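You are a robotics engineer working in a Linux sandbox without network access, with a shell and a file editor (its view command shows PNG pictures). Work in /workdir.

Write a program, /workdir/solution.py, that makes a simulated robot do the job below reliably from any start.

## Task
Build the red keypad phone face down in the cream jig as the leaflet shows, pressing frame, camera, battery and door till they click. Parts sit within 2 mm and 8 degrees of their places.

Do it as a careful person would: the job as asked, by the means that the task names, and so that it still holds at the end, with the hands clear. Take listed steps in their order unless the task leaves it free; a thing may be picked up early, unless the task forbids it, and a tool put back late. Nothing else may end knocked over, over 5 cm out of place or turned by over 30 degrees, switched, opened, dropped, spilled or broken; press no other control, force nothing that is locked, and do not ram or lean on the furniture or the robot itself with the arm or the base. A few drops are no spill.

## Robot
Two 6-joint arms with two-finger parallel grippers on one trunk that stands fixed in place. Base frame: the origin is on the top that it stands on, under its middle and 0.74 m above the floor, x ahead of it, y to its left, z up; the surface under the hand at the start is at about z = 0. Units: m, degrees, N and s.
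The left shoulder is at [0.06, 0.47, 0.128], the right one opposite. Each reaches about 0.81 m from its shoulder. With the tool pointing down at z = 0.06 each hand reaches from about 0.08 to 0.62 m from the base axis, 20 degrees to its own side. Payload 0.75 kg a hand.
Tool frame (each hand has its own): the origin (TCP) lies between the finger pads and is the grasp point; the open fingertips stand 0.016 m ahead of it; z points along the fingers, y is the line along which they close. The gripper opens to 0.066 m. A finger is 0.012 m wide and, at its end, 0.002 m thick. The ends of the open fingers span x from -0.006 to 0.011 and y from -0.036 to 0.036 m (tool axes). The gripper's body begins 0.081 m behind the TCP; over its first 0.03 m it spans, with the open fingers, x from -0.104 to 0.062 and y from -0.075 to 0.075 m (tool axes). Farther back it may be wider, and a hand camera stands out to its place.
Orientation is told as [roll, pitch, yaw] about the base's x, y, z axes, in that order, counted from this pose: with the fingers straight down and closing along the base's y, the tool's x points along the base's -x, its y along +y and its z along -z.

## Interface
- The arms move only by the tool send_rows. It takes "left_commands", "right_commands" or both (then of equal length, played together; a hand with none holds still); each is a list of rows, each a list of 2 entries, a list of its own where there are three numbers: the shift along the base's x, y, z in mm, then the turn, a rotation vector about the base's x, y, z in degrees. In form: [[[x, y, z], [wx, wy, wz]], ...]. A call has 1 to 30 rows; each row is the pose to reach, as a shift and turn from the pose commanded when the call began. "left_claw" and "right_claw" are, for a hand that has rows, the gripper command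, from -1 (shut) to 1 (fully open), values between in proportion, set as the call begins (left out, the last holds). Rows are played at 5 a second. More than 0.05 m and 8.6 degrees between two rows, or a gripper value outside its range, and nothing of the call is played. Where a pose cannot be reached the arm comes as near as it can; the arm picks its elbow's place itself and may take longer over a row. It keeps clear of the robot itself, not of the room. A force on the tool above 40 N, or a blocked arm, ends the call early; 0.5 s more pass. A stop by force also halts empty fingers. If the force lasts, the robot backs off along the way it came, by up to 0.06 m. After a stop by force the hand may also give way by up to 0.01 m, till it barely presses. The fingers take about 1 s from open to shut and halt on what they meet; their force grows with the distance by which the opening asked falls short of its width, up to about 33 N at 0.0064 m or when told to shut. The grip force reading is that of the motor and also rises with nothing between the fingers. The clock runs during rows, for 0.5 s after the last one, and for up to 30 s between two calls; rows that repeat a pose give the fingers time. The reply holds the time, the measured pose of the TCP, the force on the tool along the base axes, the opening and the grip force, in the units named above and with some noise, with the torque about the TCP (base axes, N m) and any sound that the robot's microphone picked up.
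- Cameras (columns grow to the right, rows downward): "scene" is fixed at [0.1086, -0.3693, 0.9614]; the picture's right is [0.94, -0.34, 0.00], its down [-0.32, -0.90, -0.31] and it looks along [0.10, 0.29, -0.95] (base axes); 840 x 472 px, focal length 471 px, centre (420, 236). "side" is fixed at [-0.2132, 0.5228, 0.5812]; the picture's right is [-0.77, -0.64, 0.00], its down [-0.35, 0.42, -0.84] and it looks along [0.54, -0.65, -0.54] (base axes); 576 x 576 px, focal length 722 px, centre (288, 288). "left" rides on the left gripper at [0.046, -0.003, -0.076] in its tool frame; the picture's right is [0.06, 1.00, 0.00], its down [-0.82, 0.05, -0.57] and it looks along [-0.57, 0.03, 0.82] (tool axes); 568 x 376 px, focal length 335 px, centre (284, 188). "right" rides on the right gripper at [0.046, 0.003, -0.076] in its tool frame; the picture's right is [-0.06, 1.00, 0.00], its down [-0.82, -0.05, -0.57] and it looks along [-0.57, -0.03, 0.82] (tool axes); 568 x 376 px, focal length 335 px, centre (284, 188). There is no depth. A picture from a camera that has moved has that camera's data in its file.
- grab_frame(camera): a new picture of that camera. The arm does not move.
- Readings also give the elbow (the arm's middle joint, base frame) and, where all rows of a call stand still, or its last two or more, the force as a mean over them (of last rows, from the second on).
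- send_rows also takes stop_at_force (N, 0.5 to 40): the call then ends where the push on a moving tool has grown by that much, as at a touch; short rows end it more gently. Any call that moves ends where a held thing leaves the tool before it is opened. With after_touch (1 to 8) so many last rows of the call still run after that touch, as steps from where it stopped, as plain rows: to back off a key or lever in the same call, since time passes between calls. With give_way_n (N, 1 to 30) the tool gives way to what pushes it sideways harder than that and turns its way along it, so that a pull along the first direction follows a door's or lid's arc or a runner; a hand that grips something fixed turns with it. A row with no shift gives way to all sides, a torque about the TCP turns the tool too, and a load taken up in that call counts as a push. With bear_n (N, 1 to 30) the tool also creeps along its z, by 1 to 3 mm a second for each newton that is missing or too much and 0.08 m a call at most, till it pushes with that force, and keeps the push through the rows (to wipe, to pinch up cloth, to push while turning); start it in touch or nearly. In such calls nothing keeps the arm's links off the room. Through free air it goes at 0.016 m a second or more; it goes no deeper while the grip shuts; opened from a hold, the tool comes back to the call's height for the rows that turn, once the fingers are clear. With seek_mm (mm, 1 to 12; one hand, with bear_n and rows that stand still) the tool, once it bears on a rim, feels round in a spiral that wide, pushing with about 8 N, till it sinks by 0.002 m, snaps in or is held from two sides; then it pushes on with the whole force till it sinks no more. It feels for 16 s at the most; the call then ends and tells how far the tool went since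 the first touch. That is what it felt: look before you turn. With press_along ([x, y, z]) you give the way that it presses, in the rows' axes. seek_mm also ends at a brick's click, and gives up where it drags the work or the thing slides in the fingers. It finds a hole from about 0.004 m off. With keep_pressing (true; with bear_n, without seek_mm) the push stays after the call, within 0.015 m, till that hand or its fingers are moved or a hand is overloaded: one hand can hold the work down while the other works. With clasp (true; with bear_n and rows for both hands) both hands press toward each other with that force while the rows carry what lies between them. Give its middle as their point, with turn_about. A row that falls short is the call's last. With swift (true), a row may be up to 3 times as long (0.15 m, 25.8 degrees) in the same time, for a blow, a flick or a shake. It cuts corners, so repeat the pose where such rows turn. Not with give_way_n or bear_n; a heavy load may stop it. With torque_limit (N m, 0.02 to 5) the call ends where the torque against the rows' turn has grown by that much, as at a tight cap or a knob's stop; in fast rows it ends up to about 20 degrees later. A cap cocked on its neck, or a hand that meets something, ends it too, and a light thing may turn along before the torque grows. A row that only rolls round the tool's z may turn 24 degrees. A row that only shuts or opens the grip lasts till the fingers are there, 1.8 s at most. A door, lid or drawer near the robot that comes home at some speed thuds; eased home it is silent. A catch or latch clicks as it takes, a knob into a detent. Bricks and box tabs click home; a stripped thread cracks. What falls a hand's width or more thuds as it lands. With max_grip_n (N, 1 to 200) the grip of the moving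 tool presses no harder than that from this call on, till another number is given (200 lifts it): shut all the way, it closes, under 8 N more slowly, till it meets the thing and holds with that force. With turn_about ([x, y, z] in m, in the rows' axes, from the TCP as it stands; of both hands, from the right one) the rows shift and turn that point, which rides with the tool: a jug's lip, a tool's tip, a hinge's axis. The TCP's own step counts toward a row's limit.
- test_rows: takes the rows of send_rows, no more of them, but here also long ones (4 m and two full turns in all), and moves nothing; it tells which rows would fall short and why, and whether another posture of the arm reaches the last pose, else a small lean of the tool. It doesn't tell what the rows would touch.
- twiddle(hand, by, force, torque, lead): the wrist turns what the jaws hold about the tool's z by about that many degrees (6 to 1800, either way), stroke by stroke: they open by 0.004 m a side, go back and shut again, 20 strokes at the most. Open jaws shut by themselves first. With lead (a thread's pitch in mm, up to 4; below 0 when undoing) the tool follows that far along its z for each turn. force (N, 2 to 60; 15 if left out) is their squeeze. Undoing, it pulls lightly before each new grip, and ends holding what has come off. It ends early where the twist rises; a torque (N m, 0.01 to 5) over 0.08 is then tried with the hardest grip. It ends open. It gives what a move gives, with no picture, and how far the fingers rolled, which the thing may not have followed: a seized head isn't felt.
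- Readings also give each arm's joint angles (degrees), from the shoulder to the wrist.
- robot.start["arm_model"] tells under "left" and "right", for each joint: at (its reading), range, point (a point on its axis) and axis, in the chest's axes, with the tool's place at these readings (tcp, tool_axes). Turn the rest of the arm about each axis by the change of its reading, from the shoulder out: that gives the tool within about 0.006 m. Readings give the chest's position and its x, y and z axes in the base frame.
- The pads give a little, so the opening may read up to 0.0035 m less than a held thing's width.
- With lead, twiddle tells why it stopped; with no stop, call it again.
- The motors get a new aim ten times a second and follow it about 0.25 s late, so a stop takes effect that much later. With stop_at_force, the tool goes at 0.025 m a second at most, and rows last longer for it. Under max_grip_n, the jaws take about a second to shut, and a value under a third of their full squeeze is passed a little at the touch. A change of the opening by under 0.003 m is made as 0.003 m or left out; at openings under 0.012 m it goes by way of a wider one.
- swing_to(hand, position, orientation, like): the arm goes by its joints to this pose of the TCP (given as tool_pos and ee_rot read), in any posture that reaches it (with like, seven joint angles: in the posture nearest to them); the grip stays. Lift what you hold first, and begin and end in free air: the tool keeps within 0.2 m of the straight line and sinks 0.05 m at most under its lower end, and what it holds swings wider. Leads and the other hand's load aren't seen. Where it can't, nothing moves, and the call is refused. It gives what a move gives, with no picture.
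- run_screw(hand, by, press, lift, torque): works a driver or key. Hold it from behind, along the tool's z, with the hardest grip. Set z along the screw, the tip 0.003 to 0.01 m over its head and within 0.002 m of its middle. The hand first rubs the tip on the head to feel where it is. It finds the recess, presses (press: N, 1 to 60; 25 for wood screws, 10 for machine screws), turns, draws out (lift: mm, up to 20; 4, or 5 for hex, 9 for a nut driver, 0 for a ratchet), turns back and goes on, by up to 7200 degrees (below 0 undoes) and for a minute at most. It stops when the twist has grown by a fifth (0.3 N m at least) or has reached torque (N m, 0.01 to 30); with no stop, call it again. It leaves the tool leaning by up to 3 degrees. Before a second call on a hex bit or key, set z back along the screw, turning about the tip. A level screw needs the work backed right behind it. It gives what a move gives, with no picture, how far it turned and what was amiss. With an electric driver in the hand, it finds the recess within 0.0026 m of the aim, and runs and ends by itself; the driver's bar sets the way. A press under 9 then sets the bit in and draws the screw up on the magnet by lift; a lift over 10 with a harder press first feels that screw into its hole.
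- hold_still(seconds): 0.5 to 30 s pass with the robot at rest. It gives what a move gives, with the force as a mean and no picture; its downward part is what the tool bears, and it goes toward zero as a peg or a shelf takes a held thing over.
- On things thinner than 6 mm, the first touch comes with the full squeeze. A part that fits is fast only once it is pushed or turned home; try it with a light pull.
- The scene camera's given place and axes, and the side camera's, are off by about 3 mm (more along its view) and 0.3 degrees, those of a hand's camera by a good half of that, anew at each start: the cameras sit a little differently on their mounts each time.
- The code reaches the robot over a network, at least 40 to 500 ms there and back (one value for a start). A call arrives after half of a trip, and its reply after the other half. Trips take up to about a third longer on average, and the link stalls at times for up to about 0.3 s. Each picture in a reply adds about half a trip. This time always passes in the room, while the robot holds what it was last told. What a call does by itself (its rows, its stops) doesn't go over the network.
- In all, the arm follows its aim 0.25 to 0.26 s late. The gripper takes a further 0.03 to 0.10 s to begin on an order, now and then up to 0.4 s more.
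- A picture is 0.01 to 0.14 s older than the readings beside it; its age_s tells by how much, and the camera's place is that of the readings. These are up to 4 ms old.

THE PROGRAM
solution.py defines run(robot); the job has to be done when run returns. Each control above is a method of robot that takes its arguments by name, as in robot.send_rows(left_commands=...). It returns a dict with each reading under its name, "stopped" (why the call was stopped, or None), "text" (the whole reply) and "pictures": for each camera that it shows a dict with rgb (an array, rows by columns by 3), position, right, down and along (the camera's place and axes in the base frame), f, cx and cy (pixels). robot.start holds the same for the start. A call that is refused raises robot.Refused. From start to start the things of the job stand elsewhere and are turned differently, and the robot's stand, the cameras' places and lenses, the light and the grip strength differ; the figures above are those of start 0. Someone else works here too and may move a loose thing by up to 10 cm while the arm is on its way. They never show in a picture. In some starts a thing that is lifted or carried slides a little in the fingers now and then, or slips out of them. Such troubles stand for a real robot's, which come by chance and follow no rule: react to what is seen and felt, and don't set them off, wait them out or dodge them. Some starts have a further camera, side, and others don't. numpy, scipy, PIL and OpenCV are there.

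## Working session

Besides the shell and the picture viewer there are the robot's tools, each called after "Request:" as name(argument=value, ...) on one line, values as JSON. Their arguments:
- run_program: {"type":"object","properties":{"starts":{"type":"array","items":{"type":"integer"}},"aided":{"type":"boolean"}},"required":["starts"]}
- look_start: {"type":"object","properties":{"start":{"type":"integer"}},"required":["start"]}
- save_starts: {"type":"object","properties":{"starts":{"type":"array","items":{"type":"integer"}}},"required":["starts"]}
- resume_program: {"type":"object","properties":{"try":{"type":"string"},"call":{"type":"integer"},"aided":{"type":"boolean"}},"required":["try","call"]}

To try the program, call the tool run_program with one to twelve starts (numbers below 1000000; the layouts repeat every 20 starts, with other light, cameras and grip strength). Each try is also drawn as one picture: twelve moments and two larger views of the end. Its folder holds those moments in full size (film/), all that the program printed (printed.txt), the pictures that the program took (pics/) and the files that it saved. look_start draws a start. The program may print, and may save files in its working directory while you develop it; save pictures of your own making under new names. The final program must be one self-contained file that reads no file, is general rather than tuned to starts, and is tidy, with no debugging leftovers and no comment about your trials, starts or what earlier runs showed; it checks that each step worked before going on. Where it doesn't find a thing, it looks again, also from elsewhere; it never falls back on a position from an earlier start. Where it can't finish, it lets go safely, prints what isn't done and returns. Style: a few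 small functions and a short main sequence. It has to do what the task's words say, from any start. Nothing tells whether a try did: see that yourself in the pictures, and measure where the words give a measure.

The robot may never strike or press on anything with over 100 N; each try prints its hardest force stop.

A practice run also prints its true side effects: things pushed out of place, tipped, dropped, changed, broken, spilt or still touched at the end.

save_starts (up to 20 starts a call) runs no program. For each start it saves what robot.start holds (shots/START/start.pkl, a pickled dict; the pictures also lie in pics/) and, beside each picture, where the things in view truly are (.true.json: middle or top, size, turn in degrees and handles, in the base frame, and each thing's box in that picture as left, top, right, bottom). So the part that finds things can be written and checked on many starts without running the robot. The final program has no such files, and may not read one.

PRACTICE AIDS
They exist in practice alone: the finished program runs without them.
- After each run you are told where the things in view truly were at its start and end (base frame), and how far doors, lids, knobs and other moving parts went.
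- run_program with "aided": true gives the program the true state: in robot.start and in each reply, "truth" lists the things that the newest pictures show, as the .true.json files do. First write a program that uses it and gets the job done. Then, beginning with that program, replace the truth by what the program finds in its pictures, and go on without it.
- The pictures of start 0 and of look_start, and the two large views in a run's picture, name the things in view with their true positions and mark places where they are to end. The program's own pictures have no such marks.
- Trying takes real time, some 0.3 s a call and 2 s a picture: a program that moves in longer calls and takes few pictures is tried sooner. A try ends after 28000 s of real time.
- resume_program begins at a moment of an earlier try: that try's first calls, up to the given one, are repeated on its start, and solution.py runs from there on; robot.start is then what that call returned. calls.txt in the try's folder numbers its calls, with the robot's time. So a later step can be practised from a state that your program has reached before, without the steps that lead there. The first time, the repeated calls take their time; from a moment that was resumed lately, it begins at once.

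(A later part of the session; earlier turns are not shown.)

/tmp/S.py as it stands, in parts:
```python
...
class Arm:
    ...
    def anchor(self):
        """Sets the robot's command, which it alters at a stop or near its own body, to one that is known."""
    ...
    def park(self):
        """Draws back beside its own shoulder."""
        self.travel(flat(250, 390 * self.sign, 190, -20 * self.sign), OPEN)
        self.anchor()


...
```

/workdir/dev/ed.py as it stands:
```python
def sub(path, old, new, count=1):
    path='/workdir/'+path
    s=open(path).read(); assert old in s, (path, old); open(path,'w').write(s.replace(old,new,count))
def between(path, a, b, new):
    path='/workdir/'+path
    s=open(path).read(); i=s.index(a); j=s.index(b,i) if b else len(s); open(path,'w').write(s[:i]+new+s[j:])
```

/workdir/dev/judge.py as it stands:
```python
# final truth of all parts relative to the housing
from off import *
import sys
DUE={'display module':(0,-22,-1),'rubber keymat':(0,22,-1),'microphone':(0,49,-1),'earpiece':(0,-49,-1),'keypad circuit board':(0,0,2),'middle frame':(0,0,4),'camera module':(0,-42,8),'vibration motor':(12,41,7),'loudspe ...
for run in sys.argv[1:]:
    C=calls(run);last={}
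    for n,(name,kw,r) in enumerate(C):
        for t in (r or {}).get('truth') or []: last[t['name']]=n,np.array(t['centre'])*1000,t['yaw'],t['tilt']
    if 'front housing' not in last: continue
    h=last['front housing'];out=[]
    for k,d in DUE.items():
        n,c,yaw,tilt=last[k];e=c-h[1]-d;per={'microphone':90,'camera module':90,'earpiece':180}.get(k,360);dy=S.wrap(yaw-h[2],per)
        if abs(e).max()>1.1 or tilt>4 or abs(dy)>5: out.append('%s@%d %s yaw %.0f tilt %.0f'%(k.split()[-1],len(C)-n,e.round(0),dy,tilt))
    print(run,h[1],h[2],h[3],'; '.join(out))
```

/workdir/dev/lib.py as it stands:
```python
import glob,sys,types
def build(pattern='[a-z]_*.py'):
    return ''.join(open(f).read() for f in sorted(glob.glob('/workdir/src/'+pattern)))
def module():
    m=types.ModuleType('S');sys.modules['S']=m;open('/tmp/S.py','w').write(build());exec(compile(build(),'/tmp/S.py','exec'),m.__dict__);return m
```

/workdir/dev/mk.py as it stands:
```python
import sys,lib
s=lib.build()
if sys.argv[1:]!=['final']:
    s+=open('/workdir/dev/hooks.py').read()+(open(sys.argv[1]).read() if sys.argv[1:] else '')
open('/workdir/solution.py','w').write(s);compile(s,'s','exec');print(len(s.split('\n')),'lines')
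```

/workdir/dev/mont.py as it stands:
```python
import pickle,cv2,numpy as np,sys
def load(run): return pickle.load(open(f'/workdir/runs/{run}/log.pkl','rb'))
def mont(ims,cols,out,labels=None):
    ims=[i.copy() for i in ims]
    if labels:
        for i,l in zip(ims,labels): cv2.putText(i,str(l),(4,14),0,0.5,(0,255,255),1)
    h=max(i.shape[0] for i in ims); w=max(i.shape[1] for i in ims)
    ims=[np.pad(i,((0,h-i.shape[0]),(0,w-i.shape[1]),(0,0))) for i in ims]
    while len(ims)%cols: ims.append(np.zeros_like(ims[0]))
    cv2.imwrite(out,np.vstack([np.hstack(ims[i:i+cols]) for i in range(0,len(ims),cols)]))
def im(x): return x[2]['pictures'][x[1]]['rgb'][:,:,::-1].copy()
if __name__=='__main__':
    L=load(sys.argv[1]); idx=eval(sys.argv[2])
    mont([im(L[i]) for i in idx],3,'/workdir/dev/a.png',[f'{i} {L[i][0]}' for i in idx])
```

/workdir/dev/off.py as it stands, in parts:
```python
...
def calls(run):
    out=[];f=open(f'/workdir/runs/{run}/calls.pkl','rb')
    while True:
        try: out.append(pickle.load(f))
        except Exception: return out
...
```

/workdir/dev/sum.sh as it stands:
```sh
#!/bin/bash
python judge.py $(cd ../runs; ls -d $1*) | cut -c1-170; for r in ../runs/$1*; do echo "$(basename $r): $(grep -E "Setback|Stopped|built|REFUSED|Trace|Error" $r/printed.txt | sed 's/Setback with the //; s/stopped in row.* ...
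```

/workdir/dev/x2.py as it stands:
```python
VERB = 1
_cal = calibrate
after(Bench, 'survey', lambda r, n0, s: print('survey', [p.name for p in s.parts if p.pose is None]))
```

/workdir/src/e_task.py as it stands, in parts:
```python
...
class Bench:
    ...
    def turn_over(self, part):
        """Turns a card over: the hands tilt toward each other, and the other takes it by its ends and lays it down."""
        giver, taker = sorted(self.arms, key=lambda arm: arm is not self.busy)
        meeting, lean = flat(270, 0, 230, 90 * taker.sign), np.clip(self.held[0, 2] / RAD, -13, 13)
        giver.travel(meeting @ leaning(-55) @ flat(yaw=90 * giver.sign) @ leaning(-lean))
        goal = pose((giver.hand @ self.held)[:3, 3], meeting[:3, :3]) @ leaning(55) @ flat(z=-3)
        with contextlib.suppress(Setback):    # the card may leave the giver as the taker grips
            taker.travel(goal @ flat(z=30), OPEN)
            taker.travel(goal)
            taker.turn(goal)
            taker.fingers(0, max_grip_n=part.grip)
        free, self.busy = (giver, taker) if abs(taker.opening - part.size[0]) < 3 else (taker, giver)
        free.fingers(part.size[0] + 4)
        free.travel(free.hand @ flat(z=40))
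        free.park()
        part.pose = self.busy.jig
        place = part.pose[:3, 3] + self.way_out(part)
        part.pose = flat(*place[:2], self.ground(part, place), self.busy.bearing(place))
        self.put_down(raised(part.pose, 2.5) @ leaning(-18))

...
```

```bash
cd /workdir; cut -c1-230 runs/055_start45/printed.txt | grep -v "^   settle\|^   rec\|^   tri" | sed 's/array//g' | head -70
```

```text
 located #602 SIM card right [ 257.64 -187.74    8.52  -61.28] true [ 261. -186.    8.    9.  -61.  180.]
   ! #616 send_rows stopped in row 1 (right hand): the held thing left the tool; the commanded pose is now the measured one ['stopped in row 1 (right hand): the held thing left the tool; the commanded pose is now the measured one'
     step 617 left [(([268.1,  -3.3, 237.1,  -0.8,  54.9,  88.9]), 24.5), (([269.7,  -1.2, 236.3,  55.4,  -0.5,   0.4]), 14.6)] card [ 269.    2.  232.  245. -179.  124.]
     step 619 right [(([268.1,  -3.3, 237.1,  -0.8,  54.9,  88.9]), 24.5), (([271.4,  -0.4, 241.1,  56.2,  -0.5,   0. ]), 28.9)] card [ 269.    2.  232.  245. -179.  124.]
Setback with the SIM card: the arm does not follow
 located #637 SIM card right [311.     6.74   0.68  27.76] true [312.   9.   0.   1.  28.   0.]
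     step 653 left [(([267.2,  -3.9, 234.3,  -0.3,  55. ,  89.4]), 24.5), (([269.6,  -0.7, 234.8,  55.5,  -0.6,   0.4]), 14.6)] card [ 268.   -1.  229.  242. -179.   55.]
     step 655 right [(([267.2,  -3.9, 234.3,  -0.3,  55. ,  89.4]), 24.5), (([270.2,  -2.7, 234.2,  55.3,  -0.4,   0. ]), 28.6)] card [ 268.   -1.  229.  242. -179.   55.]
     step 669 left [(([321.5,  -9.9,   4.2,  -0.1, -18.1, -61.4]), 32.6), (([ 248.7, -391.6,  190.9,    0. ,   -0.1,   20.2]), 65.6)] card [322.  -5.   0.   1.  29. 180.]
Setback with the SIM card: it lay upside down
 located #677 SIM card left [320.51  -7.67   0.89  28.19] true [322.  -5.   0.   1.  29. 180.]
     step 692 right [(([268.2,   1.4, 233.3, -54.8,  -0.4,   0.2]), 14.6), (([268.4,   4.6, 233. ,   0.7,  55.1, -89.2]), 24.5)] card [270.   4. 227. 240.   1. 125.]
     step 694 left [(([268.4,   2.1, 235.3, -55.4,  -0.4,   0.2]), 28.9), (([268.4,   4.6, 233. ,   0.7,  55.1, -89.2]), 24.5)] card [270.   4. 227. 240.   1. 125.]
     step 703 right [(([249. , 390.9, 189.6,  -0.2,  -0. , -19.8]), 66.0), (([322. ,  -8.6,   4.8,  -0.1, -18.2,  60.3]), 32.6)] card [321. -10.   0.   1. 151.   0.]
Setback with the SIM card: it lay upside down
 located #713 SIM card left [320.03 -11.91   0.55 150.36] true [321. -10.   0.   1. 151.   0.]
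     step 731 right [(([269.4,   1.2, 233.2, -55. ,  -0.5,   0. ]), 15.0), (([267.9,   4.6, 233.6,   0.2,  55.2, -89.5]), 24.5)] card [269.   4. 227. 240.   1.  55.]
     step 733 left [(([269.4,   2.7, 233.5, -55. ,  -0.3,   0.2]), 28.9), (([267.9,   4.6, 233.6,   0.2,  55.2, -89.5]), 24.5)] card [269.   4. 227. 240.   1.  55.]
     step 743 right [(([248.4, 391.2, 190.2,  -0.1,   0.2, -19.7]), 66.0), (([321. ,  -8. ,   4.4,   0.2, -17.7,  60.5]), 32.6)] card [322.  -7.   0.   1. 152. 180.]
Setback with the SIM card: it lay upside down
 located #753 SIM card left [320.18  -9.63   0.24 150.89] true [322.  -7.   0.   1. 152. 180.]
     step 769 right [(([269.3,   2.1, 232.8, -55.1,  -0.1,  -0.5]), 14.6), (([269.3,   4.6, 230.3,   0.2,  54.7, -89.7]), 24.5)] card [270.   5. 227. 239.   0. 125.]
     step 771 left [(([270.7,   3.2, 233.1, -55.1,   0.2,   0.3]), 28.6), (([269.3,   4.6, 230.3,   0.2,  54.7, -89.7]), 24.5)] card [270.   5. 227. 240.   0. 125.]
     step 783 right [(([248.8, 392.1, 190.4,  -0. ,  -0.1, -19.7]), 65.6), (([320.8, -10.2,   4. ,   0.2, -18.1,  60.3]), 32.6)] card [320. -11.   0.   1. 151.   0.]
Setback with the SIM card: it lay upside down
 located #793 SIM card left [318.85 -13.16   0.66 150.04] true [320. -11.   0.   1. 151.   0.]
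 picked #801 width 14.3 force 8.6 hold [-1.27  0.    0.24  0.    0.14  0.  ]
   aim #803 0.94 hold [-0.27  0.01  0.24  0.    0.7  -0.02] on seat [ 0.62 -1.24 10.99 -0.09  0.31 -0.3 ] base [ 0.27 -0.39  0.22] true [258.   9.  32.  33. -90.   0.]
   aim #810 0.88 hold [-0.17  0.02  0.25  0.03  1.56 -0.11] on seat [ 0.09 -0.06  2.08  0.13  0.95 -0.07] base [ 0.2  -0.4   0.23] true [260.   9.  23.  24. -90.   0.]
 inspect #814 miss 0.39 1.00 1.00 [ 0.39 -0.03 -0.05] true [260.   9.  21.  22. -90.   0.]
 press #821 height -0.27 F 3
 inspect #823 miss 0.35 1.00 1.00 [ 0.35 -0.04  0.  ] true [260.  10.  21.  22. -90.   0.]
FIT #823 t1343 SIM card
calls 825 sim 1347.8 real 609 cpu 34 fitted 1                                                                                                                                                                                         
```

```bash
cd /workdir/dev; python - <<'E'
from off import *
C=calls('055_start45')
for i,(n,kw,r) in enumerate(C):
    if r and (614<595+i<632) and n!='grab_frame': print(595+i,n,{k:(len(v) if 'comm' in k else v) for k,v in kw.items() if n=='send_rows'},r['left_tool_pos'],r['left_ee_rot'],r['left_joint angles'],r.get('left_gripper_width'),r.get('stopped'))
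E
```

```text
615 send_rows {'left_commands': 5} [0.272, 0.0183, 0.2491] [5.3, 56.3, 95.3] [53.0, 1.0, 0.0, 102.0, 52.9, 40.1, 114.9] 0.066 None
616 send_rows {'left_commands': 1, 'max_grip_n': 5, 'left_claw': -1.0} [0.2723, 0.0193, 0.2486] [5.1, 56.1, 95.2] [52.9, 0.9, 0.0, 102.1, 52.5, 40.3, 115.1] 0.0245 stopped in row 1 (right hand): the held thing left the tool; the commanded pose is now the measured one
618 send_rows {'right_commands': 1, 'right_claw': -0.12121212121212122} [0.2725, 0.0195, 0.2482] [4.8, 56.0, 94.9] [52.9, 0.9, 0.0, 102.1, 52.3, 40.3, 115.1] 0.0245 None
620 send_rows {'right_commands': 3} [0.2725, 0.0195, 0.2482] [4.8, 55.9, 94.9] [52.9, 0.9, 0.0, 102.1, 52.2, 40.3, 115.1] 0.0245 None
621 send_rows {'right_commands': 13, 'right_claw': 1.0} [0.2725, 0.0195, 0.2483] [4.8, 56.0, 94.9] [52.9, 0.9, 0.0, 102.1, 52.2, 40.3, 115.1] 0.0245 None
622 swing_to {} [0.2725, 0.0195, 0.2483] [4.8, 56.0, 94.9] [52.9, 0.9, 0.0, 102.0, 52.2, 40.3, 115.1] 0.0245 None
623 send_rows {'left_commands': 25} [0.3211, 0.0012, 0.0376] [-2.9, -15.5, -58.1] [60.0, 31.8, 0.0, 82.1, 3.2, 50.6, -0.3] 0.0245 None
624 send_rows {'left_commands': 6} [0.3215, -0.0009, 0.0327] [-3.2, -15.8, -57.9] [60.0, 32.4, 0.0, 82.2, 3.5, 49.6, -0.3] 0.0245 None
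625 send_rows {'left_commands': 5} [0.3219, -0.0006, 0.0327] [-3.1, -15.8, -57.9] [60.0, 32.4, 0.0, 82.2, 3.3, 49.6, -0.2] 0.0245 None
626 send_rows {'left_commands': 5} [0.3217, 0.001, 0.032] [-2.9, -15.5, -58.1] [60.0, 32.4, 0.0, 82.3, 3.1, 49.8, -0.3] 0.0245 None
627 send_rows {'left_commands': 1, 'left_claw': -0.0757575757575758} [0.3222, -0.0005, 0.0325] [-3.0, -16.0, -58.0] [60.0, 32.4, 0.0, 82.3, 3.2, 49.4, -0.3] 0.0306 None
628 send_rows {'left_commands': 9} [0.3236, -0.0029, 0.087] [-3.0, -15.4, -58.5] [59.9, 29.4, 0.0, 76.2, 3.0, 59.0, -0.2] 0.0306 None
629 swing_to {} [0.3234, -0.0025, 0.0871] [-2.9, -15.3, -58.5] [59.9, 29.4, 0.0, 76.2, 3.0, 59.2, -0.2] 0.0306 None
630 send_rows {'left_commands': 16, 'left_claw': 1.0} [0.2451, 0.3913, 0.2057] [-2.7, 1.2, -18.0] [20.3, -29.3, 0.0, 121.9, 2.7, 88.5, 2.2] 0.0656 None
631 swing_to {} [0.245, 0.3914, 0.2056] [-2.7, 1.2, -18.0] [20.3, -29.3, 0.0, 121.9, 2.8, 88.5, 2.2] 0.0656 None
```

```bash
cd /workdir/dev; python - <<'E'
from ed import *
sub('src/e_task.py','''        free.park()
''','''        free.park()
        self.busy.anchor()
''')
E
python mk.py x2.py
```

```text
1374 lines
```

Request:
run_program(starts=[60,61,64,65,66,67,68,69,70,71,72,83], aided=true)

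```text
start 60: the program ran to its end; ended at 1115 s after 651 calls; force stops 0; side effects: none; picture: runs/056_start60/film.png
truly, at the start (base frame, m): front housing middle [0.211, 0.177, 0.02], turned -85.0 degrees; rubber keymat middle [0.286, 0.221, 0.018], turned -85.0 degrees; display module middle [0.292, 0.145, 0.018], turned -85.0 degrees; earpiece middle [0.202, -0.135, 0.018], turned -71.0 degrees; keypad circuit board middle [0.368, 0.191, 0.017], turned -85.0 degrees; loudspeaker middle [0.272, -0.111, 0.018], turned -71.0 degrees; vibration motor middle [0.29, -0.163, 0.018], turned -71.0 degrees; sim card middle [0.306, -0.211, 0.016], turned -71.0 degrees; middle frame middle [0.235, -0.363, 0.005], turned 177.0 degrees; camera module middle [0.234, -0.23, 0.019], turned -71.0 degrees; keypad battery middle [0.362, -0.133, 0.019], turned -71.0 degrees; battery door middle [0.39, 0.03, 0.004], turned 2.0 degrees; housing parts rest middle [0.291, 0.184, 0.008], turned -85.0 degrees; keypad phone leaflet middle [0.609, -0.037, 0.133], turned -88.0 degrees; small parts rest middle [0.296, -0.156, 0.008], turned -71.0 degrees; button cap middle [0.34, 0.365, 0.015], turned -90.0 degrees
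truly, at the end (base frame, m): front housing middle [0.26, 0.01, 0.016], turned -90.0 degrees; rubber keymat middle [0.26, 0.033, 0.015], turned -90.0 degrees; display module middle [0.26, -0.011, 0.015], turned -90.0 degrees; earpiece middle [0.26, -0.039, 0.015], turned -90.0 degrees; keypad circuit board middle [0.26, 0.011, 0.018], turned -90.0 degrees; loudspeaker middle [0.25, 0.051, 0.024], turned -91.0 degrees; vibration motor middle [0.271, 0.052, 0.023], turned -91.0 degrees; sim card middle [0.26, 0.01, 0.022], turned -89.0 degrees; middle frame middle [0.26, 0.01, 0.02], turned -90.0 degrees; camera module middle [0.26, -0.032, 0.024], turned -89.0 degrees; keypad battery middle [0.26, 0.01, 0.025], turned -90.0 degrees; battery door middle [0.26, 0.01, 0.025], turned -90.0 degrees; charge indicator middle [0.235, 0.365, 0.014], turned -90.0 degrees; torch module middle [0.29, 0.365, 0.014], turned -90.0 degrees; spring plate middle [0.24, 0.46, 0.018], turned -90.0 degrees; copper contact plate middle [0.318, 0.46, 0.021], turned -90.0 degrees

start 61: the program ran to its end; ended at 1076 s after 606 calls; force stops 0; side effects: none; picture: runs/056_start61/film.png
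truly, at the start (base frame, m): front housing middle [0.251, 0.195, 0.02], turned -91.0 degrees; rubber keymat middle [0.329, 0.231, 0.018], turned -91.0 degrees; display module middle [0.328, 0.155, 0.018], turned -91.0 degrees; earpiece middle [0.192, -0.113, 0.018], turned -113.0 degrees; keypad circuit board middle [0.409, 0.192, 0.017], turned -91.0 degrees; loudspeaker middle [0.26, -0.141, 0.018], turned -113.0 degrees; vibration motor middle [0.239, -0.192, 0.018], turned -113.0 degrees; sim card middle [0.219, -0.238, 0.016], turned -113.0 degrees; middle frame middle [0.109, 0.086, 0.005], turned 160.0 degrees; camera module middle [0.153, -0.205, 0.019], turned -113.0 degrees; keypad battery middle [0.312, -0.218, 0.019], turned -113.0 degrees; battery door middle [0.383, 0.028, 0.004], turned -61.0 degrees; housing parts rest middle [0.331, 0.193, 0.008], turned -91.0 degrees; small parts rest middle [0.248, -0.191, 0.008], turned -113.0 degrees; keypad phone leaflet middle [0.583, 0.047, 0.133], turned -87.0 degrees; port cover middle [0.395, 0.365, 0.02], turned -90.0 degrees
truly, at the end (base frame, m): front housing middle [0.26, 0.01, 0.016], turned -90.0 degrees; rubber keymat middle [0.259, 0.032, 0.015], turned -90.0 degrees; display module middle [0.259, -0.012, 0.015], turned -90.0 degrees; keypad circuit board middle [0.259, 0.011, 0.018], turned -90.0 degrees; loudspeaker middle [0.251, 0.051, 0.024], turned -89.0 degrees; middle frame middle [0.26, 0.01, 0.02], turned -90.0 degrees; keypad battery middle [0.26, 0.01, 0.025], turned -90.0 degrees; battery door middle [0.26, 0.01, 0.025], turned -90.0 degrees; charge indicator middle [0.235, 0.365, 0.014], turned -90.0 degrees; torch module middle [0.29, 0.365, 0.014], turned -90.0 degrees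; spring plate middle [0.24, 0.46, 0.018], turned -90.0 degrees; copper contact plate middle [0.318, 0.46, 0.021], turned -90.0 degrees; button cap middle [0.34, 0.365, 0.015], turned -90.0 degrees; circuit parts rest middle [0.318, 0.425, 0.008], turned -90.0 degrees; port cover middle [0.395, 0.365, 0.02], turned -90.0 degrees; charging board middle [0.396, 0.46, 0.021], turned -90.0 degrees

start 64: the program ran to its end; ended at 881 s after 546 calls; force stops 0; side effects: none; picture: runs/056_start64/film.png
truly, at the start (base frame, m): front housing middle [0.119, 0.138, 0.02], turned -97.0 degrees; rubber keymat middle [0.201, 0.165, 0.018], turned -97.0 degrees; display module middle [0.192, 0.09, 0.018], turned -97.0 degrees; earpiece middle [0.147, -0.182, 0.018], turned -99.0 degrees; microphone middle [0.139, -0.232, 0.018], turned -99.0 degrees; keypad circuit board middle [0.276, 0.119, 0.017], turned -97.0 degrees; loudspeaker middle [0.22, -0.195, 0.018], turned -99.0 degrees; vibration motor middle [0.211, -0.249, 0.018], turned -99.0 degrees; sim card middle [0.203, -0.298, 0.016], turned -99.0 degrees; middle frame middle [0.368, -0.073, 0.005], turned 152.0 degrees; camera module middle [0.131, -0.281, 0.019], turned -99.0 degrees; keypad battery middle [0.289, -0.257, 0.019], turned -99.0 degrees; battery door middle [0.174, -0.036, 0.004], turned -96.0 degrees; housing parts rest middle [0.198, 0.128, 0.008], turned -97.0 degrees; small parts rest middle [0.22, -0.245, 0.008], turned -99.0 degrees; torch module middle [0.29, 0.265, 0.014], turned -90.0 degrees
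truly, at the end (base frame, m): front housing middle [0.26, -0.09, 0.016], turned -90.0 degrees; rubber keymat middle [0.259, -0.069, 0.015], turned -90.0 degrees; display module middle [0.259, -0.113, 0.015], turned -90.0 degrees; earpiece middle [0.26, -0.14, 0.015], turned -90.0 degrees; microphone middle [0.26, -0.042, 0.015], turned -89.0 degrees; keypad circuit board middle [0.259, -0.091, 0.018], turned -90.0 degrees; loudspeaker middle [0.25, -0.05, 0.024], turned -91.0 degrees; vibration motor middle [0.272, -0.049, 0.023], turned -91.0 degrees; sim card middle [0.259, -0.091, 0.022], turned -90.0 degrees; middle frame middle [0.26, -0.09, 0.02], turned -90.0 degrees; camera module middle [0.26, -0.132, 0.024], turned -90.0 degrees; keypad battery middle [0.26, -0.09, 0.025], turned -90.0 degrees; battery door middle [0.26, -0.09, 0.025], turned -90.0 degrees; spring plate middle [0.24, 0.36, 0.018], turned -90.0 degrees; copper contact plate middle [0.318, 0.36, 0.021], turned -90.0 degrees; circuit parts rest middle [0.318, 0.325, 0.008], turned -90.0 degrees

start 65: the program ran to its end; ended at 978 s after 612 calls; force stops 0; side effects: none; picture: runs/056_start65/film.png
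truly, at the start (base frame, m): front housing middle [0.232, 0.215, 0.02], turned -89.0 degrees; rubber keymat middle [0.31, 0.253, 0.018], turned -89.0 degrees; display module middle [0.311, 0.177, 0.018], turned -89.0 degrees; keypad circuit board middle [0.39, 0.217, 0.017], turned -89.0 degrees; loudspeaker middle [0.321, -0.142, 0.018], turned -107.0 degrees; vibration motor middle [0.305, -0.195, 0.018], turned -107.0 degrees; sim card middle [0.29, -0.243, 0.016], turned -107.0 degrees; middle frame middle [0.353, 0.044, 0.005], turned -89.0 degrees; keypad battery middle [0.381, -0.213, 0.019], turned -107.0 degrees; battery door middle [0.441, 0.045, 0.004], turned -107.0 degrees; housing parts rest middle [0.312, 0.216, 0.008], turned -89.0 degrees; small parts rest middle [0.314, -0.192, 0.008], turned -107.0 degrees; port cover middle [0.395, 0.365, 0.02], turned -90.0 degrees; torch module middle [0.29, 0.365, 0.014], turned -90.0 degrees; charge indicator middle [0.235, 0.365, 0.014], turned -90.0 degrees; circuit parts rest middle [0.318, 0.425, 0.008], turned -90.0 degrees
truly, at the end (base frame, m): front housing middle [0.26, 0.01, 0.016], turned -90.0 degrees; rubber keymat middle [0.26, 0.032, 0.015], turned -90.0 degrees; display module middle [0.26, -0.012, 0.015], turned -90.0 degrees; keypad circuit board middle [0.26, 0.01, 0.018], turned -90.0 degrees; loudspeaker middle [0.251, 0.051, 0.024], turned -92.0 degrees; middle frame middle [0.26, 0.01, 0.02], turned -90.0 degrees; keypad battery middle [0.26, 0.01, 0.025], turned -90.0 degrees; battery door middle [0.26, 0.01, 0.025], turned -90.0 degrees; charge indicator middle [0.235, 0.365, 0.014], turned -90.0 degrees; torch module middle [0.29, 0.365, 0.014], turned -90.0 degrees; spring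 plate middle [0.24, 0.46, 0.018], turned -90.0 degrees; copper contact plate middle [0.318, 0.46, 0.021], turned -90.0 degrees; circuit parts rest middle [0.318, 0.425, 0.008], turned -90.0 degrees; port cover middle [0.395, 0.365, 0.02], turned -90.0 degrees; charging board middle [0.396, 0.46, 0.021], turned -90.0 degrees; housing parts rest middle [0.312, 0.216, 0.008], turned -89.0 degrees

start 66: the program ran to its end; ended at 1120 s after 675 calls; force stops 0; side effects: none; picture: runs/056_start66/film.png
truly, at the start (base frame, m): front housing middle [0.121, 0.141, 0.02], turned -76.0 degrees; rubber keymat middle [0.188, 0.196, 0.018], turned -76.0 degrees; display module middle [0.206, 0.122, 0.018], turned -76.0 degrees; earpiece middle [0.164, -0.22, 0.018], turned -94.0 degrees; keypad circuit board middle [0.274, 0.179, 0.017], turned -76.0 degrees; loudspeaker middle [0.238, -0.225, 0.018], turned -94.0 degrees; vibration motor middle [0.234, -0.28, 0.018], turned -94.0 degrees; sim card middle [0.231, -0.33, 0.016], turned -94.0 degrees; middle frame middle [0.302, -0.076, 0.005], turned -108.0 degrees; camera module middle [0.157, -0.32, 0.019], turned -94.0 degrees; keypad battery middle [0.312, -0.28, 0.019], turned -94.0 degrees; battery door middle [0.394, -0.005, 0.004], turned -87.0 degrees; small parts rest middle [0.243, -0.275, 0.008], turned -94.0 degrees; housing parts rest middle [0.199, 0.16, 0.008], turned -76.0 degrees; keypad phone leaflet middle [0.567, -0.096, 0.133], turned -93.0 degrees; port cover middle [0.345, 0.315, 0.02], turned -90.0 degrees
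truly, at the end (base frame, m): front housing middle [0.21, -0.04, 0.016], turned -90.0 degrees; rubber keymat middle [0.209, -0.018, 0.015], turned -90.0 degrees; display module middle [0.209, -0.062, 0.015], turned -90.0 degrees; earpiece middle [0.209, -0.089, 0.015], turned -90.0 degrees; keypad circuit board middle [0.209, -0.04, 0.018], turned -90.0 degrees; loudspeaker middle [0.2, 0.001, 0.024], turned -101.0 degrees; sim card middle [0.209, -0.04, 0.022], turned -90.0 degrees; middle frame middle [0.21, -0.04, 0.02], turned -90.0 degrees; camera module middle [0.21, -0.082, 0.024], turned -90.0 degrees; keypad battery middle [0.21, -0.04, 0.025], turned -90.0 degrees; battery door middle [0.21, -0.04, 0.025], turned -90.0 degrees; copper contact plate middle [0.268, 0.41, 0.021], turned -90.0 degrees; spring plate middle [0.19, 0.41, 0.018], turned -90.0 degrees; circuit parts rest middle [0.268, 0.375, 0.008], turned -90.0 degrees; torch module middle [0.24, 0.315, 0.014], turned -90.0 degrees; button cap middle [0.29, 0.315, 0.015], turned -90.0 degrees

start 67: the program ran to its end; ended at 1132 s after 603 calls; force stops 0; side effects: none; picture: runs/056_start67/film.png
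truly, at the start (base frame, m): front housing middle [0.167, 0.167, 0.02], turned -78.0 degrees; rubber keymat middle [0.236, 0.219, 0.018], turned -78.0 degrees; display module middle [0.252, 0.145, 0.018], turned -78.0 degrees; earpiece middle [0.161, -0.205, 0.018], turned -58.0 degrees; microphone middle [0.187, -0.247, 0.018], turned -58.0 degrees; keypad circuit board middle [0.322, 0.199, 0.017], turned -78.0 degrees; loudspeaker middle [0.224, -0.166, 0.018], turned -58.0 degrees; vibration motor middle [0.253, -0.213, 0.018], turned -58.0 degrees; sim card middle [0.279, -0.256, 0.016], turned -58.0 degrees; middle frame middle [0.343, 0.004, 0.005], turned -106.0 degrees; camera module middle [0.213, -0.29, 0.019], turned -58.0 degrees; keypad battery middle [0.317, -0.168, 0.019], turned -58.0 degrees; battery door middle [0.429, 0.021, 0.004], turned -89.0 degrees; housing parts rest middle [0.246, 0.183, 0.008], turned -78.0 degrees; keypad phone leaflet middle [0.587, 0.017, 0.133], turned -86.0 degrees; small parts rest middle [0.257, -0.204, 0.008], turned -58.0 degrees
truly, at the end (base frame, m): front housing middle [0.26, 0.01, 0.016], turned -90.0 degrees; rubber keymat middle [0.26, 0.033, 0.015], turned -90.0 degrees; display module middle [0.26, -0.011, 0.015], turned -90.0 degrees; earpiece middle [0.26, -0.039, 0.015], turned -90.0 degrees; microphone middle [0.26, 0.059, 0.015], turned -90.0 degrees; keypad circuit board middle [0.26, 0.01, 0.018], turned -90.0 degrees; loudspeaker middle [0.251, 0.051, 0.024], turned -91.0 degrees; vibration motor middle [0.272, 0.051, 0.023], turned -90.0 degrees; sim card middle [0.26, 0.01, 0.022], turned -90.0 degrees; middle frame middle [0.26, 0.01, 0.02], turned -90.0 degrees; camera module middle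 [0.26, -0.032, 0.024], turned -90.0 degrees; keypad battery middle [0.26, 0.01, 0.025], turned -90.0 degrees; battery door middle [0.26, 0.01, 0.025], turned -90.0 degrees; charge indicator middle [0.235, 0.365, 0.014], turned -90.0 degrees; torch module middle [0.29, 0.365, 0.014], turned -90.0 degrees; spring plate middle [0.24, 0.46, 0.018], turned -90.0 degrees

start 68: the program ran to its end; ended at 1062 s after 456 calls; force stops 0; side effects: none; picture: runs/056_start68/film.png
truly, at the start (base frame, m): front housing middle [0.233, 0.127, 0.02], turned -91.0 degrees; rubber keymat middle [0.312, 0.163, 0.018], turned -91.0 degrees; display module middle [0.31, 0.087, 0.018], turned -91.0 degrees; keypad circuit board middle [0.391, 0.124, 0.017], turned -91.0 degrees; loudspeaker middle [0.235, -0.268, 0.018], turned -100.0 degrees; sim card middle [0.217, -0.372, 0.016], turned -100.0 degrees; middle frame middle [0.348, -0.065, 0.005], turned 99.0 degrees; keypad battery middle [0.303, -0.33, 0.019], turned -100.0 degrees; battery door middle [0.091, -0.108, 0.004], turned -65.0 degrees; housing parts rest middle [0.313, 0.126, 0.008], turned -91.0 degrees; small parts rest middle [0.234, -0.319, 0.008], turned -100.0 degrees; keypad phone leaflet middle [0.559, 0.013, 0.133], turned -91.0 degrees; torch module middle [0.29, 0.265, 0.014], turned -90.0 degrees; charge indicator middle [0.235, 0.265, 0.014], turned -90.0 degrees; port cover middle [0.395, 0.265, 0.02], turned -90.0 degrees; circuit parts rest middle [0.318, 0.325, 0.008], turned -90.0 degrees
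truly, at the end (base frame, m): front housing middle [0.26, -0.09, 0.016], turned -90.0 degrees; rubber keymat middle [0.259, -0.069, 0.015], turned -90.0 degrees; display module middle [0.26, -0.113, 0.015], turned -90.0 degrees; earpiece middle [0.259, -0.14, 0.015], turned -90.0 degrees; keypad circuit board middle [0.311, 0.02, 0.001], turned -82.0 degrees; loudspeaker middle [0.235, -0.268, 0.018], turned -100.0 degrees; vibration motor middle [0.226, -0.322, 0.018], turned -100.0 degrees; sim card middle [0.217, -0.372, 0.016], turned -100.0 degrees; middle frame middle [0.321, -0.016, 0.007], turned 91.0 degrees; keypad battery middle [0.303, -0.33, 0.019], turned -100.0 degrees; battery door middle [0.091, -0.108, 0.004], turned -65.0 degrees; spring plate middle [0.24, 0.36, 0.018], turned -90.0 degrees; copper contact plate middle [0.318, 0.36, 0.021], turned -90.0 degrees; small parts rest middle [0.234, -0.319, 0.008], turned -100.0 degrees; circuit parts rest middle [0.318, 0.325, 0.008], turned -90.0 degrees; charge indicator middle [0.235, 0.265, 0.014], turned -90.0 degrees

start 69: the program ran to its end; ended at 1112 s after 636 calls; force stops 0; side effects: none; picture: runs/056_start69/film.png
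truly, at the start (base frame, m): front housing middle [0.231, 0.213, 0.02], turned -81.0 degrees; rubber keymat middle [0.302, 0.262, 0.018], turned -81.0 degrees; display module middle [0.314, 0.187, 0.018], turned -81.0 degrees; keypad circuit board middle [0.387, 0.239, 0.017], turned -81.0 degrees; loudspeaker middle [0.166, -0.149, 0.018], turned -57.0 degrees; sim card middle [0.224, -0.236, 0.016], turned -57.0 degrees; middle frame middle [0.358, 0.038, 0.005], turned -76.0 degrees; keypad battery middle [0.258, -0.148, 0.019], turned -57.0 degrees; battery door middle [0.435, 0.01, 0.004], turned -90.0 degrees; small parts rest middle [0.2, -0.186, 0.008], turned -57.0 degrees; housing parts rest middle [0.31, 0.226, 0.008], turned -81.0 degrees; keypad phone leaflet middle [0.58, -0.06, 0.133], turned -92.0 degrees; button cap middle [0.34, 0.365, 0.015], turned -90.0 degrees; port cover middle [0.395, 0.365, 0.02], turned -90.0 degrees; torch module middle [0.29, 0.365, 0.014], turned -90.0 degrees; charge indicator middle [0.235, 0.365, 0.014], turned -90.0 degrees
truly, at the end (base frame, m): front housing middle [0.26, 0.01, 0.016], turned -90.0 degrees; rubber keymat middle [0.259, 0.032, 0.015], turned -90.0 degrees; display module middle [0.26, -0.012, 0.015], turned -90.0 degrees; keypad circuit board middle [0.26, 0.011, 0.018], turned -90.0 degrees; loudspeaker middle [0.25, 0.051, 0.024], turned -90.0 degrees; sim card middle [0.259, 0.011, 0.022], turned -90.0 degrees; middle frame middle [0.26, 0.01, 0.02], turned -90.0 degrees; keypad battery middle [0.26, 0.01, 0.025], turned -90.0 degrees; battery door middle [0.26, 0.01, 0.025], turned -90.0 degrees; charge indicator middle [0.235, 0.365, 0.014], turned -90.0 degrees; torch module middle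 [0.29, 0.365, 0.014], turned -90.0 degrees; spring plate middle [0.24, 0.46, 0.018], turned -90.0 degrees; copper contact plate middle [0.318, 0.46, 0.021], turned -90.0 degrees; button cap middle [0.34, 0.365, 0.015], turned -90.0 degrees; circuit parts rest middle [0.318, 0.425, 0.008], turned -90.0 degrees; port cover middle [0.395, 0.365, 0.02], turned -90.0 degrees

start 70: the program ran to its end; ended at 1109 s after 668 calls; force stops 0; side effects: none; picture: runs/056_start70/film.png
truly, at the start (base frame, m): front housing middle [0.217, 0.191, 0.02], turned -83.0 degrees; rubber keymat middle [0.29, 0.237, 0.018], turned -83.0 degrees; display module middle [0.299, 0.162, 0.018], turned -83.0 degrees; earpiece middle [0.225, -0.127, 0.018], turned -89.0 degrees; keypad circuit board middle [0.374, 0.21, 0.017], turned -83.0 degrees; loudspeaker middle [0.299, -0.126, 0.018], turned -89.0 degrees; vibration motor middle [0.3, -0.181, 0.018], turned -89.0 degrees; sim card middle [0.301, -0.231, 0.016], turned -89.0 degrees; middle frame middle [0.167, 0.038, 0.005], turned 37.0 degrees; camera module middle [0.227, -0.227, 0.019], turned -89.0 degrees; keypad battery middle [0.378, -0.175, 0.019], turned -89.0 degrees; battery door middle [0.348, 0.02, 0.004], turned -93.0 degrees; small parts rest middle [0.308, -0.176, 0.008], turned -89.0 degrees; housing parts rest middle [0.296, 0.201, 0.008], turned -83.0 degrees; port cover middle [0.395, 0.365, 0.02], turned -90.0 degrees; button cap middle [0.34, 0.365, 0.015], turned -90.0 degrees
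truly, at the end (base frame, m): front housing middle [0.26, 0.01, 0.016], turned -90.0 degrees; rubber keymat middle [0.259, 0.032, 0.015], turned -90.0 degrees; display module middle [0.259, -0.012, 0.015], turned -90.0 degrees; earpiece middle [0.26, -0.039, 0.015], turned -90.0 degrees; keypad circuit board middle [0.26, 0.011, 0.018], turned -90.0 degrees; loudspeaker middle [0.25, 0.051, 0.024], turned -89.0 degrees; vibration motor middle [0.271, 0.051, 0.023], turned -91.0 degrees; sim card middle [0.26, 0.01, 0.022], turned -90.0 degrees; middle frame middle [0.26, 0.01, 0.02], turned -90.0 degrees; camera module middle [0.26, -0.032, 0.024], turned -90.0 degrees; keypad battery middle [0.26, 0.01, 0.025], turned -90.0 degrees; battery door middle [0.26, 0.01, 0.025], turned -90.0 degrees; charge indicator middle [0.235, 0.365, 0.014], turned -90.0 degrees; torch module middle [0.29, 0.365, 0.014], turned -90.0 degrees; spring plate middle [0.24, 0.46, 0.018], turned -90.0 degrees; copper contact plate middle [0.318, 0.46, 0.021], turned -90.0 degrees

start 71: the program ran to its end; ended at 1054 s after 584 calls; force stops 0; side effects: none; picture: runs/056_start71/film.png
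truly, at the start (base frame, m): front housing middle [0.27, 0.159, 0.02], turned -92.0 degrees; rubber keymat middle [0.349, 0.194, 0.018], turned -92.0 degrees; display module middle [0.347, 0.118, 0.018], turned -92.0 degrees; keypad circuit board middle [0.428, 0.154, 0.017], turned -92.0 degrees; loudspeaker middle [0.351, -0.209, 0.018], turned -92.0 degrees; vibration motor middle [0.349, -0.264, 0.018], turned -92.0 degrees; sim card middle [0.347, -0.313, 0.016], turned -92.0 degrees; middle frame middle [0.154, -0.162, 0.005], turned 123.0 degrees; camera module middle [0.274, -0.306, 0.019], turned -92.0 degrees; keypad battery middle [0.427, -0.261, 0.019], turned -92.0 degrees; battery door middle [0.352, -0.101, 0.004], turned 136.0 degrees; housing parts rest middle [0.35, 0.157, 0.008], turned -92.0 degrees; keypad phone leaflet middle [0.587, 0.036, 0.133], turned -90.0 degrees; small parts rest middle [0.358, -0.259, 0.008], turned -92.0 degrees; port cover middle [0.395, 0.315, 0.02], turned -90.0 degrees; button cap middle [0.34, 0.315, 0.015], turned -90.0 degrees
truly, at the end (base frame, m): front housing middle [0.26, -0.04, 0.016], turned -90.0 degrees; display module middle [0.26, -0.062, 0.015], turned -90.0 degrees; keypad circuit board middle [0.26, -0.04, 0.018], turned -90.0 degrees; loudspeaker middle [0.25, 0.0, 0.024], turned -91.0 degrees; sim card middle [0.26, -0.04, 0.022], turned -90.0 degrees; middle frame middle [0.26, -0.04, 0.02], turned -90.0 degrees; keypad battery middle [0.26, -0.04, 0.025], turned -90.0 degrees; battery door middle [0.26, -0.04, 0.025], turned -90.0 degrees; spring plate middle [0.24, 0.41, 0.018], turned -90.0 degrees; copper contact plate middle [0.318, 0.41, 0.021], turned -90.0 degrees; charge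 indicator middle [0.235, 0.315, 0.014], turned -90.0 degrees; torch module middle [0.29, 0.315, 0.014], turned -90.0 degrees; circuit parts rest middle [0.318, 0.375, 0.008], turned -90.0 degrees; button cap middle [0.34, 0.315, 0.015], turned -90.0 degrees; charging board middle [0.396, 0.41, 0.021], turned -90.0 degrees; port cover middle [0.395, 0.315, 0.02], turned -90.0 degrees

start 72: the program ran to its end; ended at 1870 s after 874 calls; force stops 0; side effects: none; picture: runs/056_start72/film.png
truly, at the start (base frame, m): front housing middle [0.179, 0.114, 0.02], turned -92.0 degrees; rubber keymat middle [0.258, 0.148, 0.018], turned -92.0 degrees; display module middle [0.256, 0.072, 0.018], turned -92.0 degrees; earpiece middle [0.201, -0.206, 0.018], turned -113.0 degrees; microphone middle [0.182, -0.252, 0.018], turned -113.0 degrees; keypad circuit board middle [0.337, 0.108, 0.017], turned -92.0 degrees; loudspeaker middle [0.27, -0.234, 0.018], turned -113.0 degrees; vibration motor middle [0.249, -0.285, 0.018], turned -113.0 degrees; sim card middle [0.23, -0.331, 0.016], turned -113.0 degrees; middle frame middle [0.306, -0.081, 0.005], turned -97.0 degrees; camera module middle [0.163, -0.298, 0.019], turned -113.0 degrees; keypad battery middle [0.323, -0.31, 0.019], turned -113.0 degrees; battery door middle [0.378, -0.086, 0.004], turned -88.0 degrees; housing parts rest middle [0.259, 0.111, 0.008], turned -92.0 degrees; small parts rest middle [0.258, -0.283, 0.008], turned -113.0 degrees; button cap middle [0.29, 0.265, 0.015], turned -90.0 degrees
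truly, at the end (base frame, m): front housing middle [0.21, -0.09, 0.016], turned -90.0 degrees; rubber keymat middle [0.21, -0.069, 0.015], turned -90.0 degrees; display module middle [0.209, -0.113, 0.015], turned -90.0 degrees; earpiece middle [0.21, -0.14, 0.015], turned -90.0 degrees; microphone middle [0.21, -0.042, 0.015], turned -89.0 degrees; keypad circuit board middle [0.21, -0.09, 0.018], turned -90.0 degrees; loudspeaker middle [0.2, -0.05, 0.024], turned -90.0 degrees; vibration motor middle [0.222, -0.05, 0.023], turned -90.0 degrees; sim card middle [0.21, -0.091, 0.022], turned -90.0 degrees; middle frame middle [0.21, -0.09, 0.02], turned -90.0 degrees; camera module middle [0.21, -0.132, 0.024], turned -89.0 degrees; keypad battery middle [0.21, -0.09, 0.025], turned -90.0 degrees; battery door middle [0.21, -0.09, 0.025], turned -90.0 degrees; copper contact plate middle [0.268, 0.36, 0.021], turned -90.0 degrees; spring plate middle [0.19, 0.36, 0.018], turned -90.0 degrees; circuit parts rest middle [0.268, 0.325, 0.008], turned -90.0 degrees

start 83: the program ran to its end; ended at 1036 s after 599 calls; force stops 0; side effects: none; picture: runs/056_start83/film.png
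truly, at the start (base frame, m): front housing middle [0.122, 0.035, 0.02], turned -68.0 degrees; rubber keymat middle [0.18, 0.098, 0.018], turned -68.0 degrees; display module middle [0.209, 0.028, 0.018], turned -68.0 degrees; keypad circuit board middle [0.269, 0.094, 0.017], turned -68.0 degrees; loudspeaker middle [0.233, -0.276, 0.018], turned -97.0 degrees; sim card middle [0.221, -0.38, 0.016], turned -97.0 degrees; middle frame middle [0.103, -0.123, 0.005], turned 133.0 degrees; keypad battery middle [0.305, -0.334, 0.019], turned -97.0 degrees; battery door middle [0.436, -0.049, 0.004], turned -118.0 degrees; top cap middle [0.455, 0.51, 0.013], turned -90.0 degrees; bottom cap middle [0.365, 0.51, 0.005], turned -90.0 degrees; charging board middle [0.396, 0.36, 0.021], turned -90.0 degrees; copper contact plate middle [0.318, 0.36, 0.021], turned -90.0 degrees; power bank leaflet middle [0.619, 0.51, 0.133], turned -90.0 degrees; round cell middle [0.283, 0.626, 0.038], turned -90.0 degrees; circuit parts rest middle [0.318, 0.325, 0.008], turned -90.0 degrees
truly, at the end (base frame, m): front housing middle [0.26, -0.09, 0.016], turned -90.0 degrees; rubber keymat middle [0.259, -0.068, 0.015], turned -90.0 degrees; display module middle [0.259, -0.112, 0.015], turned -90.0 degrees; keypad circuit board middle [0.259, -0.09, 0.018], turned -90.0 degrees; loudspeaker middle [0.251, -0.05, 0.024], turned -90.0 degrees; sim card middle [0.26, -0.091, 0.022], turned -90.0 degrees; middle frame middle [0.26, -0.09, 0.02], turned -90.0 degrees; keypad battery middle [0.26, -0.09, 0.025], turned -90.0 degrees; battery door middle [0.26, -0.09, 0.025], turned -90.0 degrees; spring plate middle [0.24, 0.36, 0.018], turned -90.0 degrees; copper contact plate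 middle [0.318, 0.36, 0.021], turned -90.0 degrees; small parts rest middle [0.235, -0.326, 0.008], turned -97.0 degrees; circuit parts rest middle [0.318, 0.325, 0.008], turned -90.0 degrees; charge indicator middle [0.235, 0.265, 0.014], turned -90.0 degrees; torch module middle [0.29, 0.265, 0.014], turned -90.0 degrees; charging board middle [0.396, 0.36, 0.021], turned -90.0 degrees
```

```bash
cd /workdir/dev; ./sum.sh 056
```

```text
056_start60 [260.  10.  16.] -90.0 0 
056_start61 [260.  10.  16.] -90.0 0 
056_start64 [260. -90.  16.] -90.0 0 
056_start65 [260.  10.  16.] -90.0 0 
056_start66 [210. -40.  16.] -90.0 0 motor@1 [-1.  0.  0.] yaw 7 tilt 0; loudspeaker@1 [-1.  0.  0.] yaw -11 tilt 0
056_start67 [260.  10.  16.] -90.0 0 
056_start68 [260. -90.  16.] -90.0 0 board@1 [ 51. 110. -17.] yaw 8 tilt 0; frame@1 [ 61.  74. -13.] yaw -179 tilt 176; module@1 [-115. -222.   -5.] yaw -10 tilt 0; motor
056_start69 [260.  10.  16.] -90.0 0 motor@1 [0. 0. 0.] yaw 31 tilt 0
056_start70 [260.  10.  16.] -90.0 0 
056_start71 [260. -40.  16.] -90.0 0 
056_start72 [210. -90.  16.] -90.0 0 
056_start83 [260. -90.  16.] -90.0 0 
056_start60: 1 battery door: it is not to be seen between the fingers|1 The phone is built.|
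056_start61: 1 The phone is built.|
056_start64: 1 middle frame: SLIP|1 The phone is built.|
056_start65: 1 The phone is built.|
056_start66: 1 SIM card: SLIP|1 battery: SLIP|1 The phone is built.|
056_start67: 1 The phone is built.|
056_start68: 1 circuit board: SLIP|2 circuit board: the fingers missed it|1 Stopped: the circuit board is not to be found.  |
056_start69: 1 The phone is built.|
056_start70: 1 middle frame: SLIP|1 SIM card: SLIP|1 SIM card: the arm does not follow|1 SIM card: it lay upside down|1 The phone is built.|
056_start71: 1 The phone is built.|
056_start72: 1 circuit board: SLIP|3 circuit board: the fingers do not get round it|1 circuit board: the fingers missed it|1 The phone is built.|
056_start83: 1    REFUSED send_rows row 1 steps farther than a row can; nothing moved|1 camera: row 1 steps farther than a row can; nothing moved|1 The phone is built.|
```

```bash
cd /workdir; grep -n "" runs/056_start68/printed.txt | sed -n '/FIT.*earpiece/,$p' | cut -c1-190 | grep -v "settle" | head -90
```

```text
84:FIT #235 t484 earpiece
85: inspect #238 miss 0.09 0.98 0.98 [ 0.09 -0.    0.17] true [ 260. -113.   13.   16.  -90.    0.]
86:RECHECK #238 display
87: inspect #241 miss 0.15 0.96 0.96 [-0.04 -0.13  0.06] true [259. -69.  13.  17. -90.   0.]
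88:RECHECK #241 keymat
89: inspect #244 miss 0.53 0.71 0.75 [ 0.38 -0.15  5.39] true [259. -42.  13.  16. -90.   0.]
90:RECHECK #244 microphone
91:   rec #248 circuit board 0.97 [389.01 117.54  15.91   0.12   0.13 -92.25]
92:   rec #251 circuit board 0.88 [389.22 116.68  16.44   0.12   0.01 -92.29]
93:   tri 0.88 [389.21 116.72  16.43   0.13   0.06 -92.28]
94: located #251 circuit board left [389.21 116.72  16.43 -92.28] true [391. 124.  16.  19. -91.   0.]
96: picked #256 width 42.2 force 9.1 hold [ 0.57 -0.   -0.91  0.   14.76  0.  ]
97:   ! #257 send_rows stopped in row 10 (left hand): the held thing left the tool; the commanded pose is now the measured one ['stopped in row 10 (left hand): the held thing left the tool; 
98:Setback with the circuit board: stopped in row 10 (left hand): the held thing left the tool; the commanded pose is now the measured one
99: inspect #263 miss 9.24 0.52 0.57 [-9.24 -0.26  0.07] true [302. -42.   3.  22. -83.  15.]
100:   rec #265 circuit board 0.75 [296.6  -46.51  11.37 -14.57   3.25 -83.89]
101:   rec #268 circuit board 0.77 [296.4  -47.09  11.61 -14.65   3.15 -83.82]
102:   tri 0.74 [296.4  -47.03  11.65 -14.61   3.22 -83.86]
103: located #268 circuit board left [296.4  -47.03  11.65 -83.86] true [302. -42.   3.  22. -83.  15.]
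106:Setback with the circuit board: the fingers missed it
107:   rec #290 circuit board 0.76 [316.93 -52.1    3.72  10.27   0.38 -84.18]
108:   rec #293 circuit board 0.63 [316.98 -50.75   5.69   8.4    1.06 -84.09]
109:   tri 0.62 [316.94 -50.89   5.47   9.1    0.85 -84.01]
110: located #293 circuit board left [316.94 -50.89   5.47 -84.01] true [323. -47.   0.   9. -83.   8.]
111:   rec #296 battery door None None
113:   drag [-5.74 54.7 ] 38 [-4.92 53.06 -0.84]
114: shoved #346 circuit board [311.69   4.39   3.67 -84.01]
115:   rec #348 circuit board 0.57 [313.11   0.45   2.43   6.06  -0.28 -83.59]
116:   rec #351 circuit board 0.62 [313.59   0.44   2.26   6.12   0.05 -83.65]
117:   tri 0.56 [313.56   0.47   2.28   6.3   -0.11 -83.63]
118:   rec #353 circuit board 0.64 [313.39   0.71   2.68   5.87   0.24 -83.47]
119:   rec #356 circuit board 0.66 [313.24   0.15   2.31   6.15  -0.02 -83.63]
120:   tri 0.65 [313.23   0.23   2.43   6.3    0.09 -83.54]
121: located #356 circuit board left [313.23   0.23   2.43 -83.54] true [318.   6.   0.   8. -82.   6.]
123:Setback with the circuit board: the fingers missed it
124:   rec #368 circuit board 0.86 [312.83   0.71   2.58   6.02   0.2  -81.49]
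125:   rec #371 circuit board 0.75 [312.92   0.22   2.58   6.38   0.07 -81.46]
126:   tri 0.74 [312.92   0.23   2.57   6.38   0.11 -81.48]
127: located #371 circuit board left [312.92   0.23   2.57 -81.48] true [317.   6.   0.   8. -80.   6.]
128:   rec #374 battery door None None
130:   drag [-5.99 13.75] 14 [-6.19 16.05 -2.21]
131: shoved #395 circuit board [306.55  17.62   1.43 -81.48]
132:   rec #397 circuit board None None
133:   rec #410 circuit board None None
134:   rec #434 circuit board None None
135:Stopped: the circuit board is not to be found.  Not fitted: circuit board, middle frame, camera, vibration motor, loudspeaker, SIM card, battery, battery door.
136:calls 456 sim 1062.1 real 1332 cpu 226 fitted 5                                                                                                                                           
```

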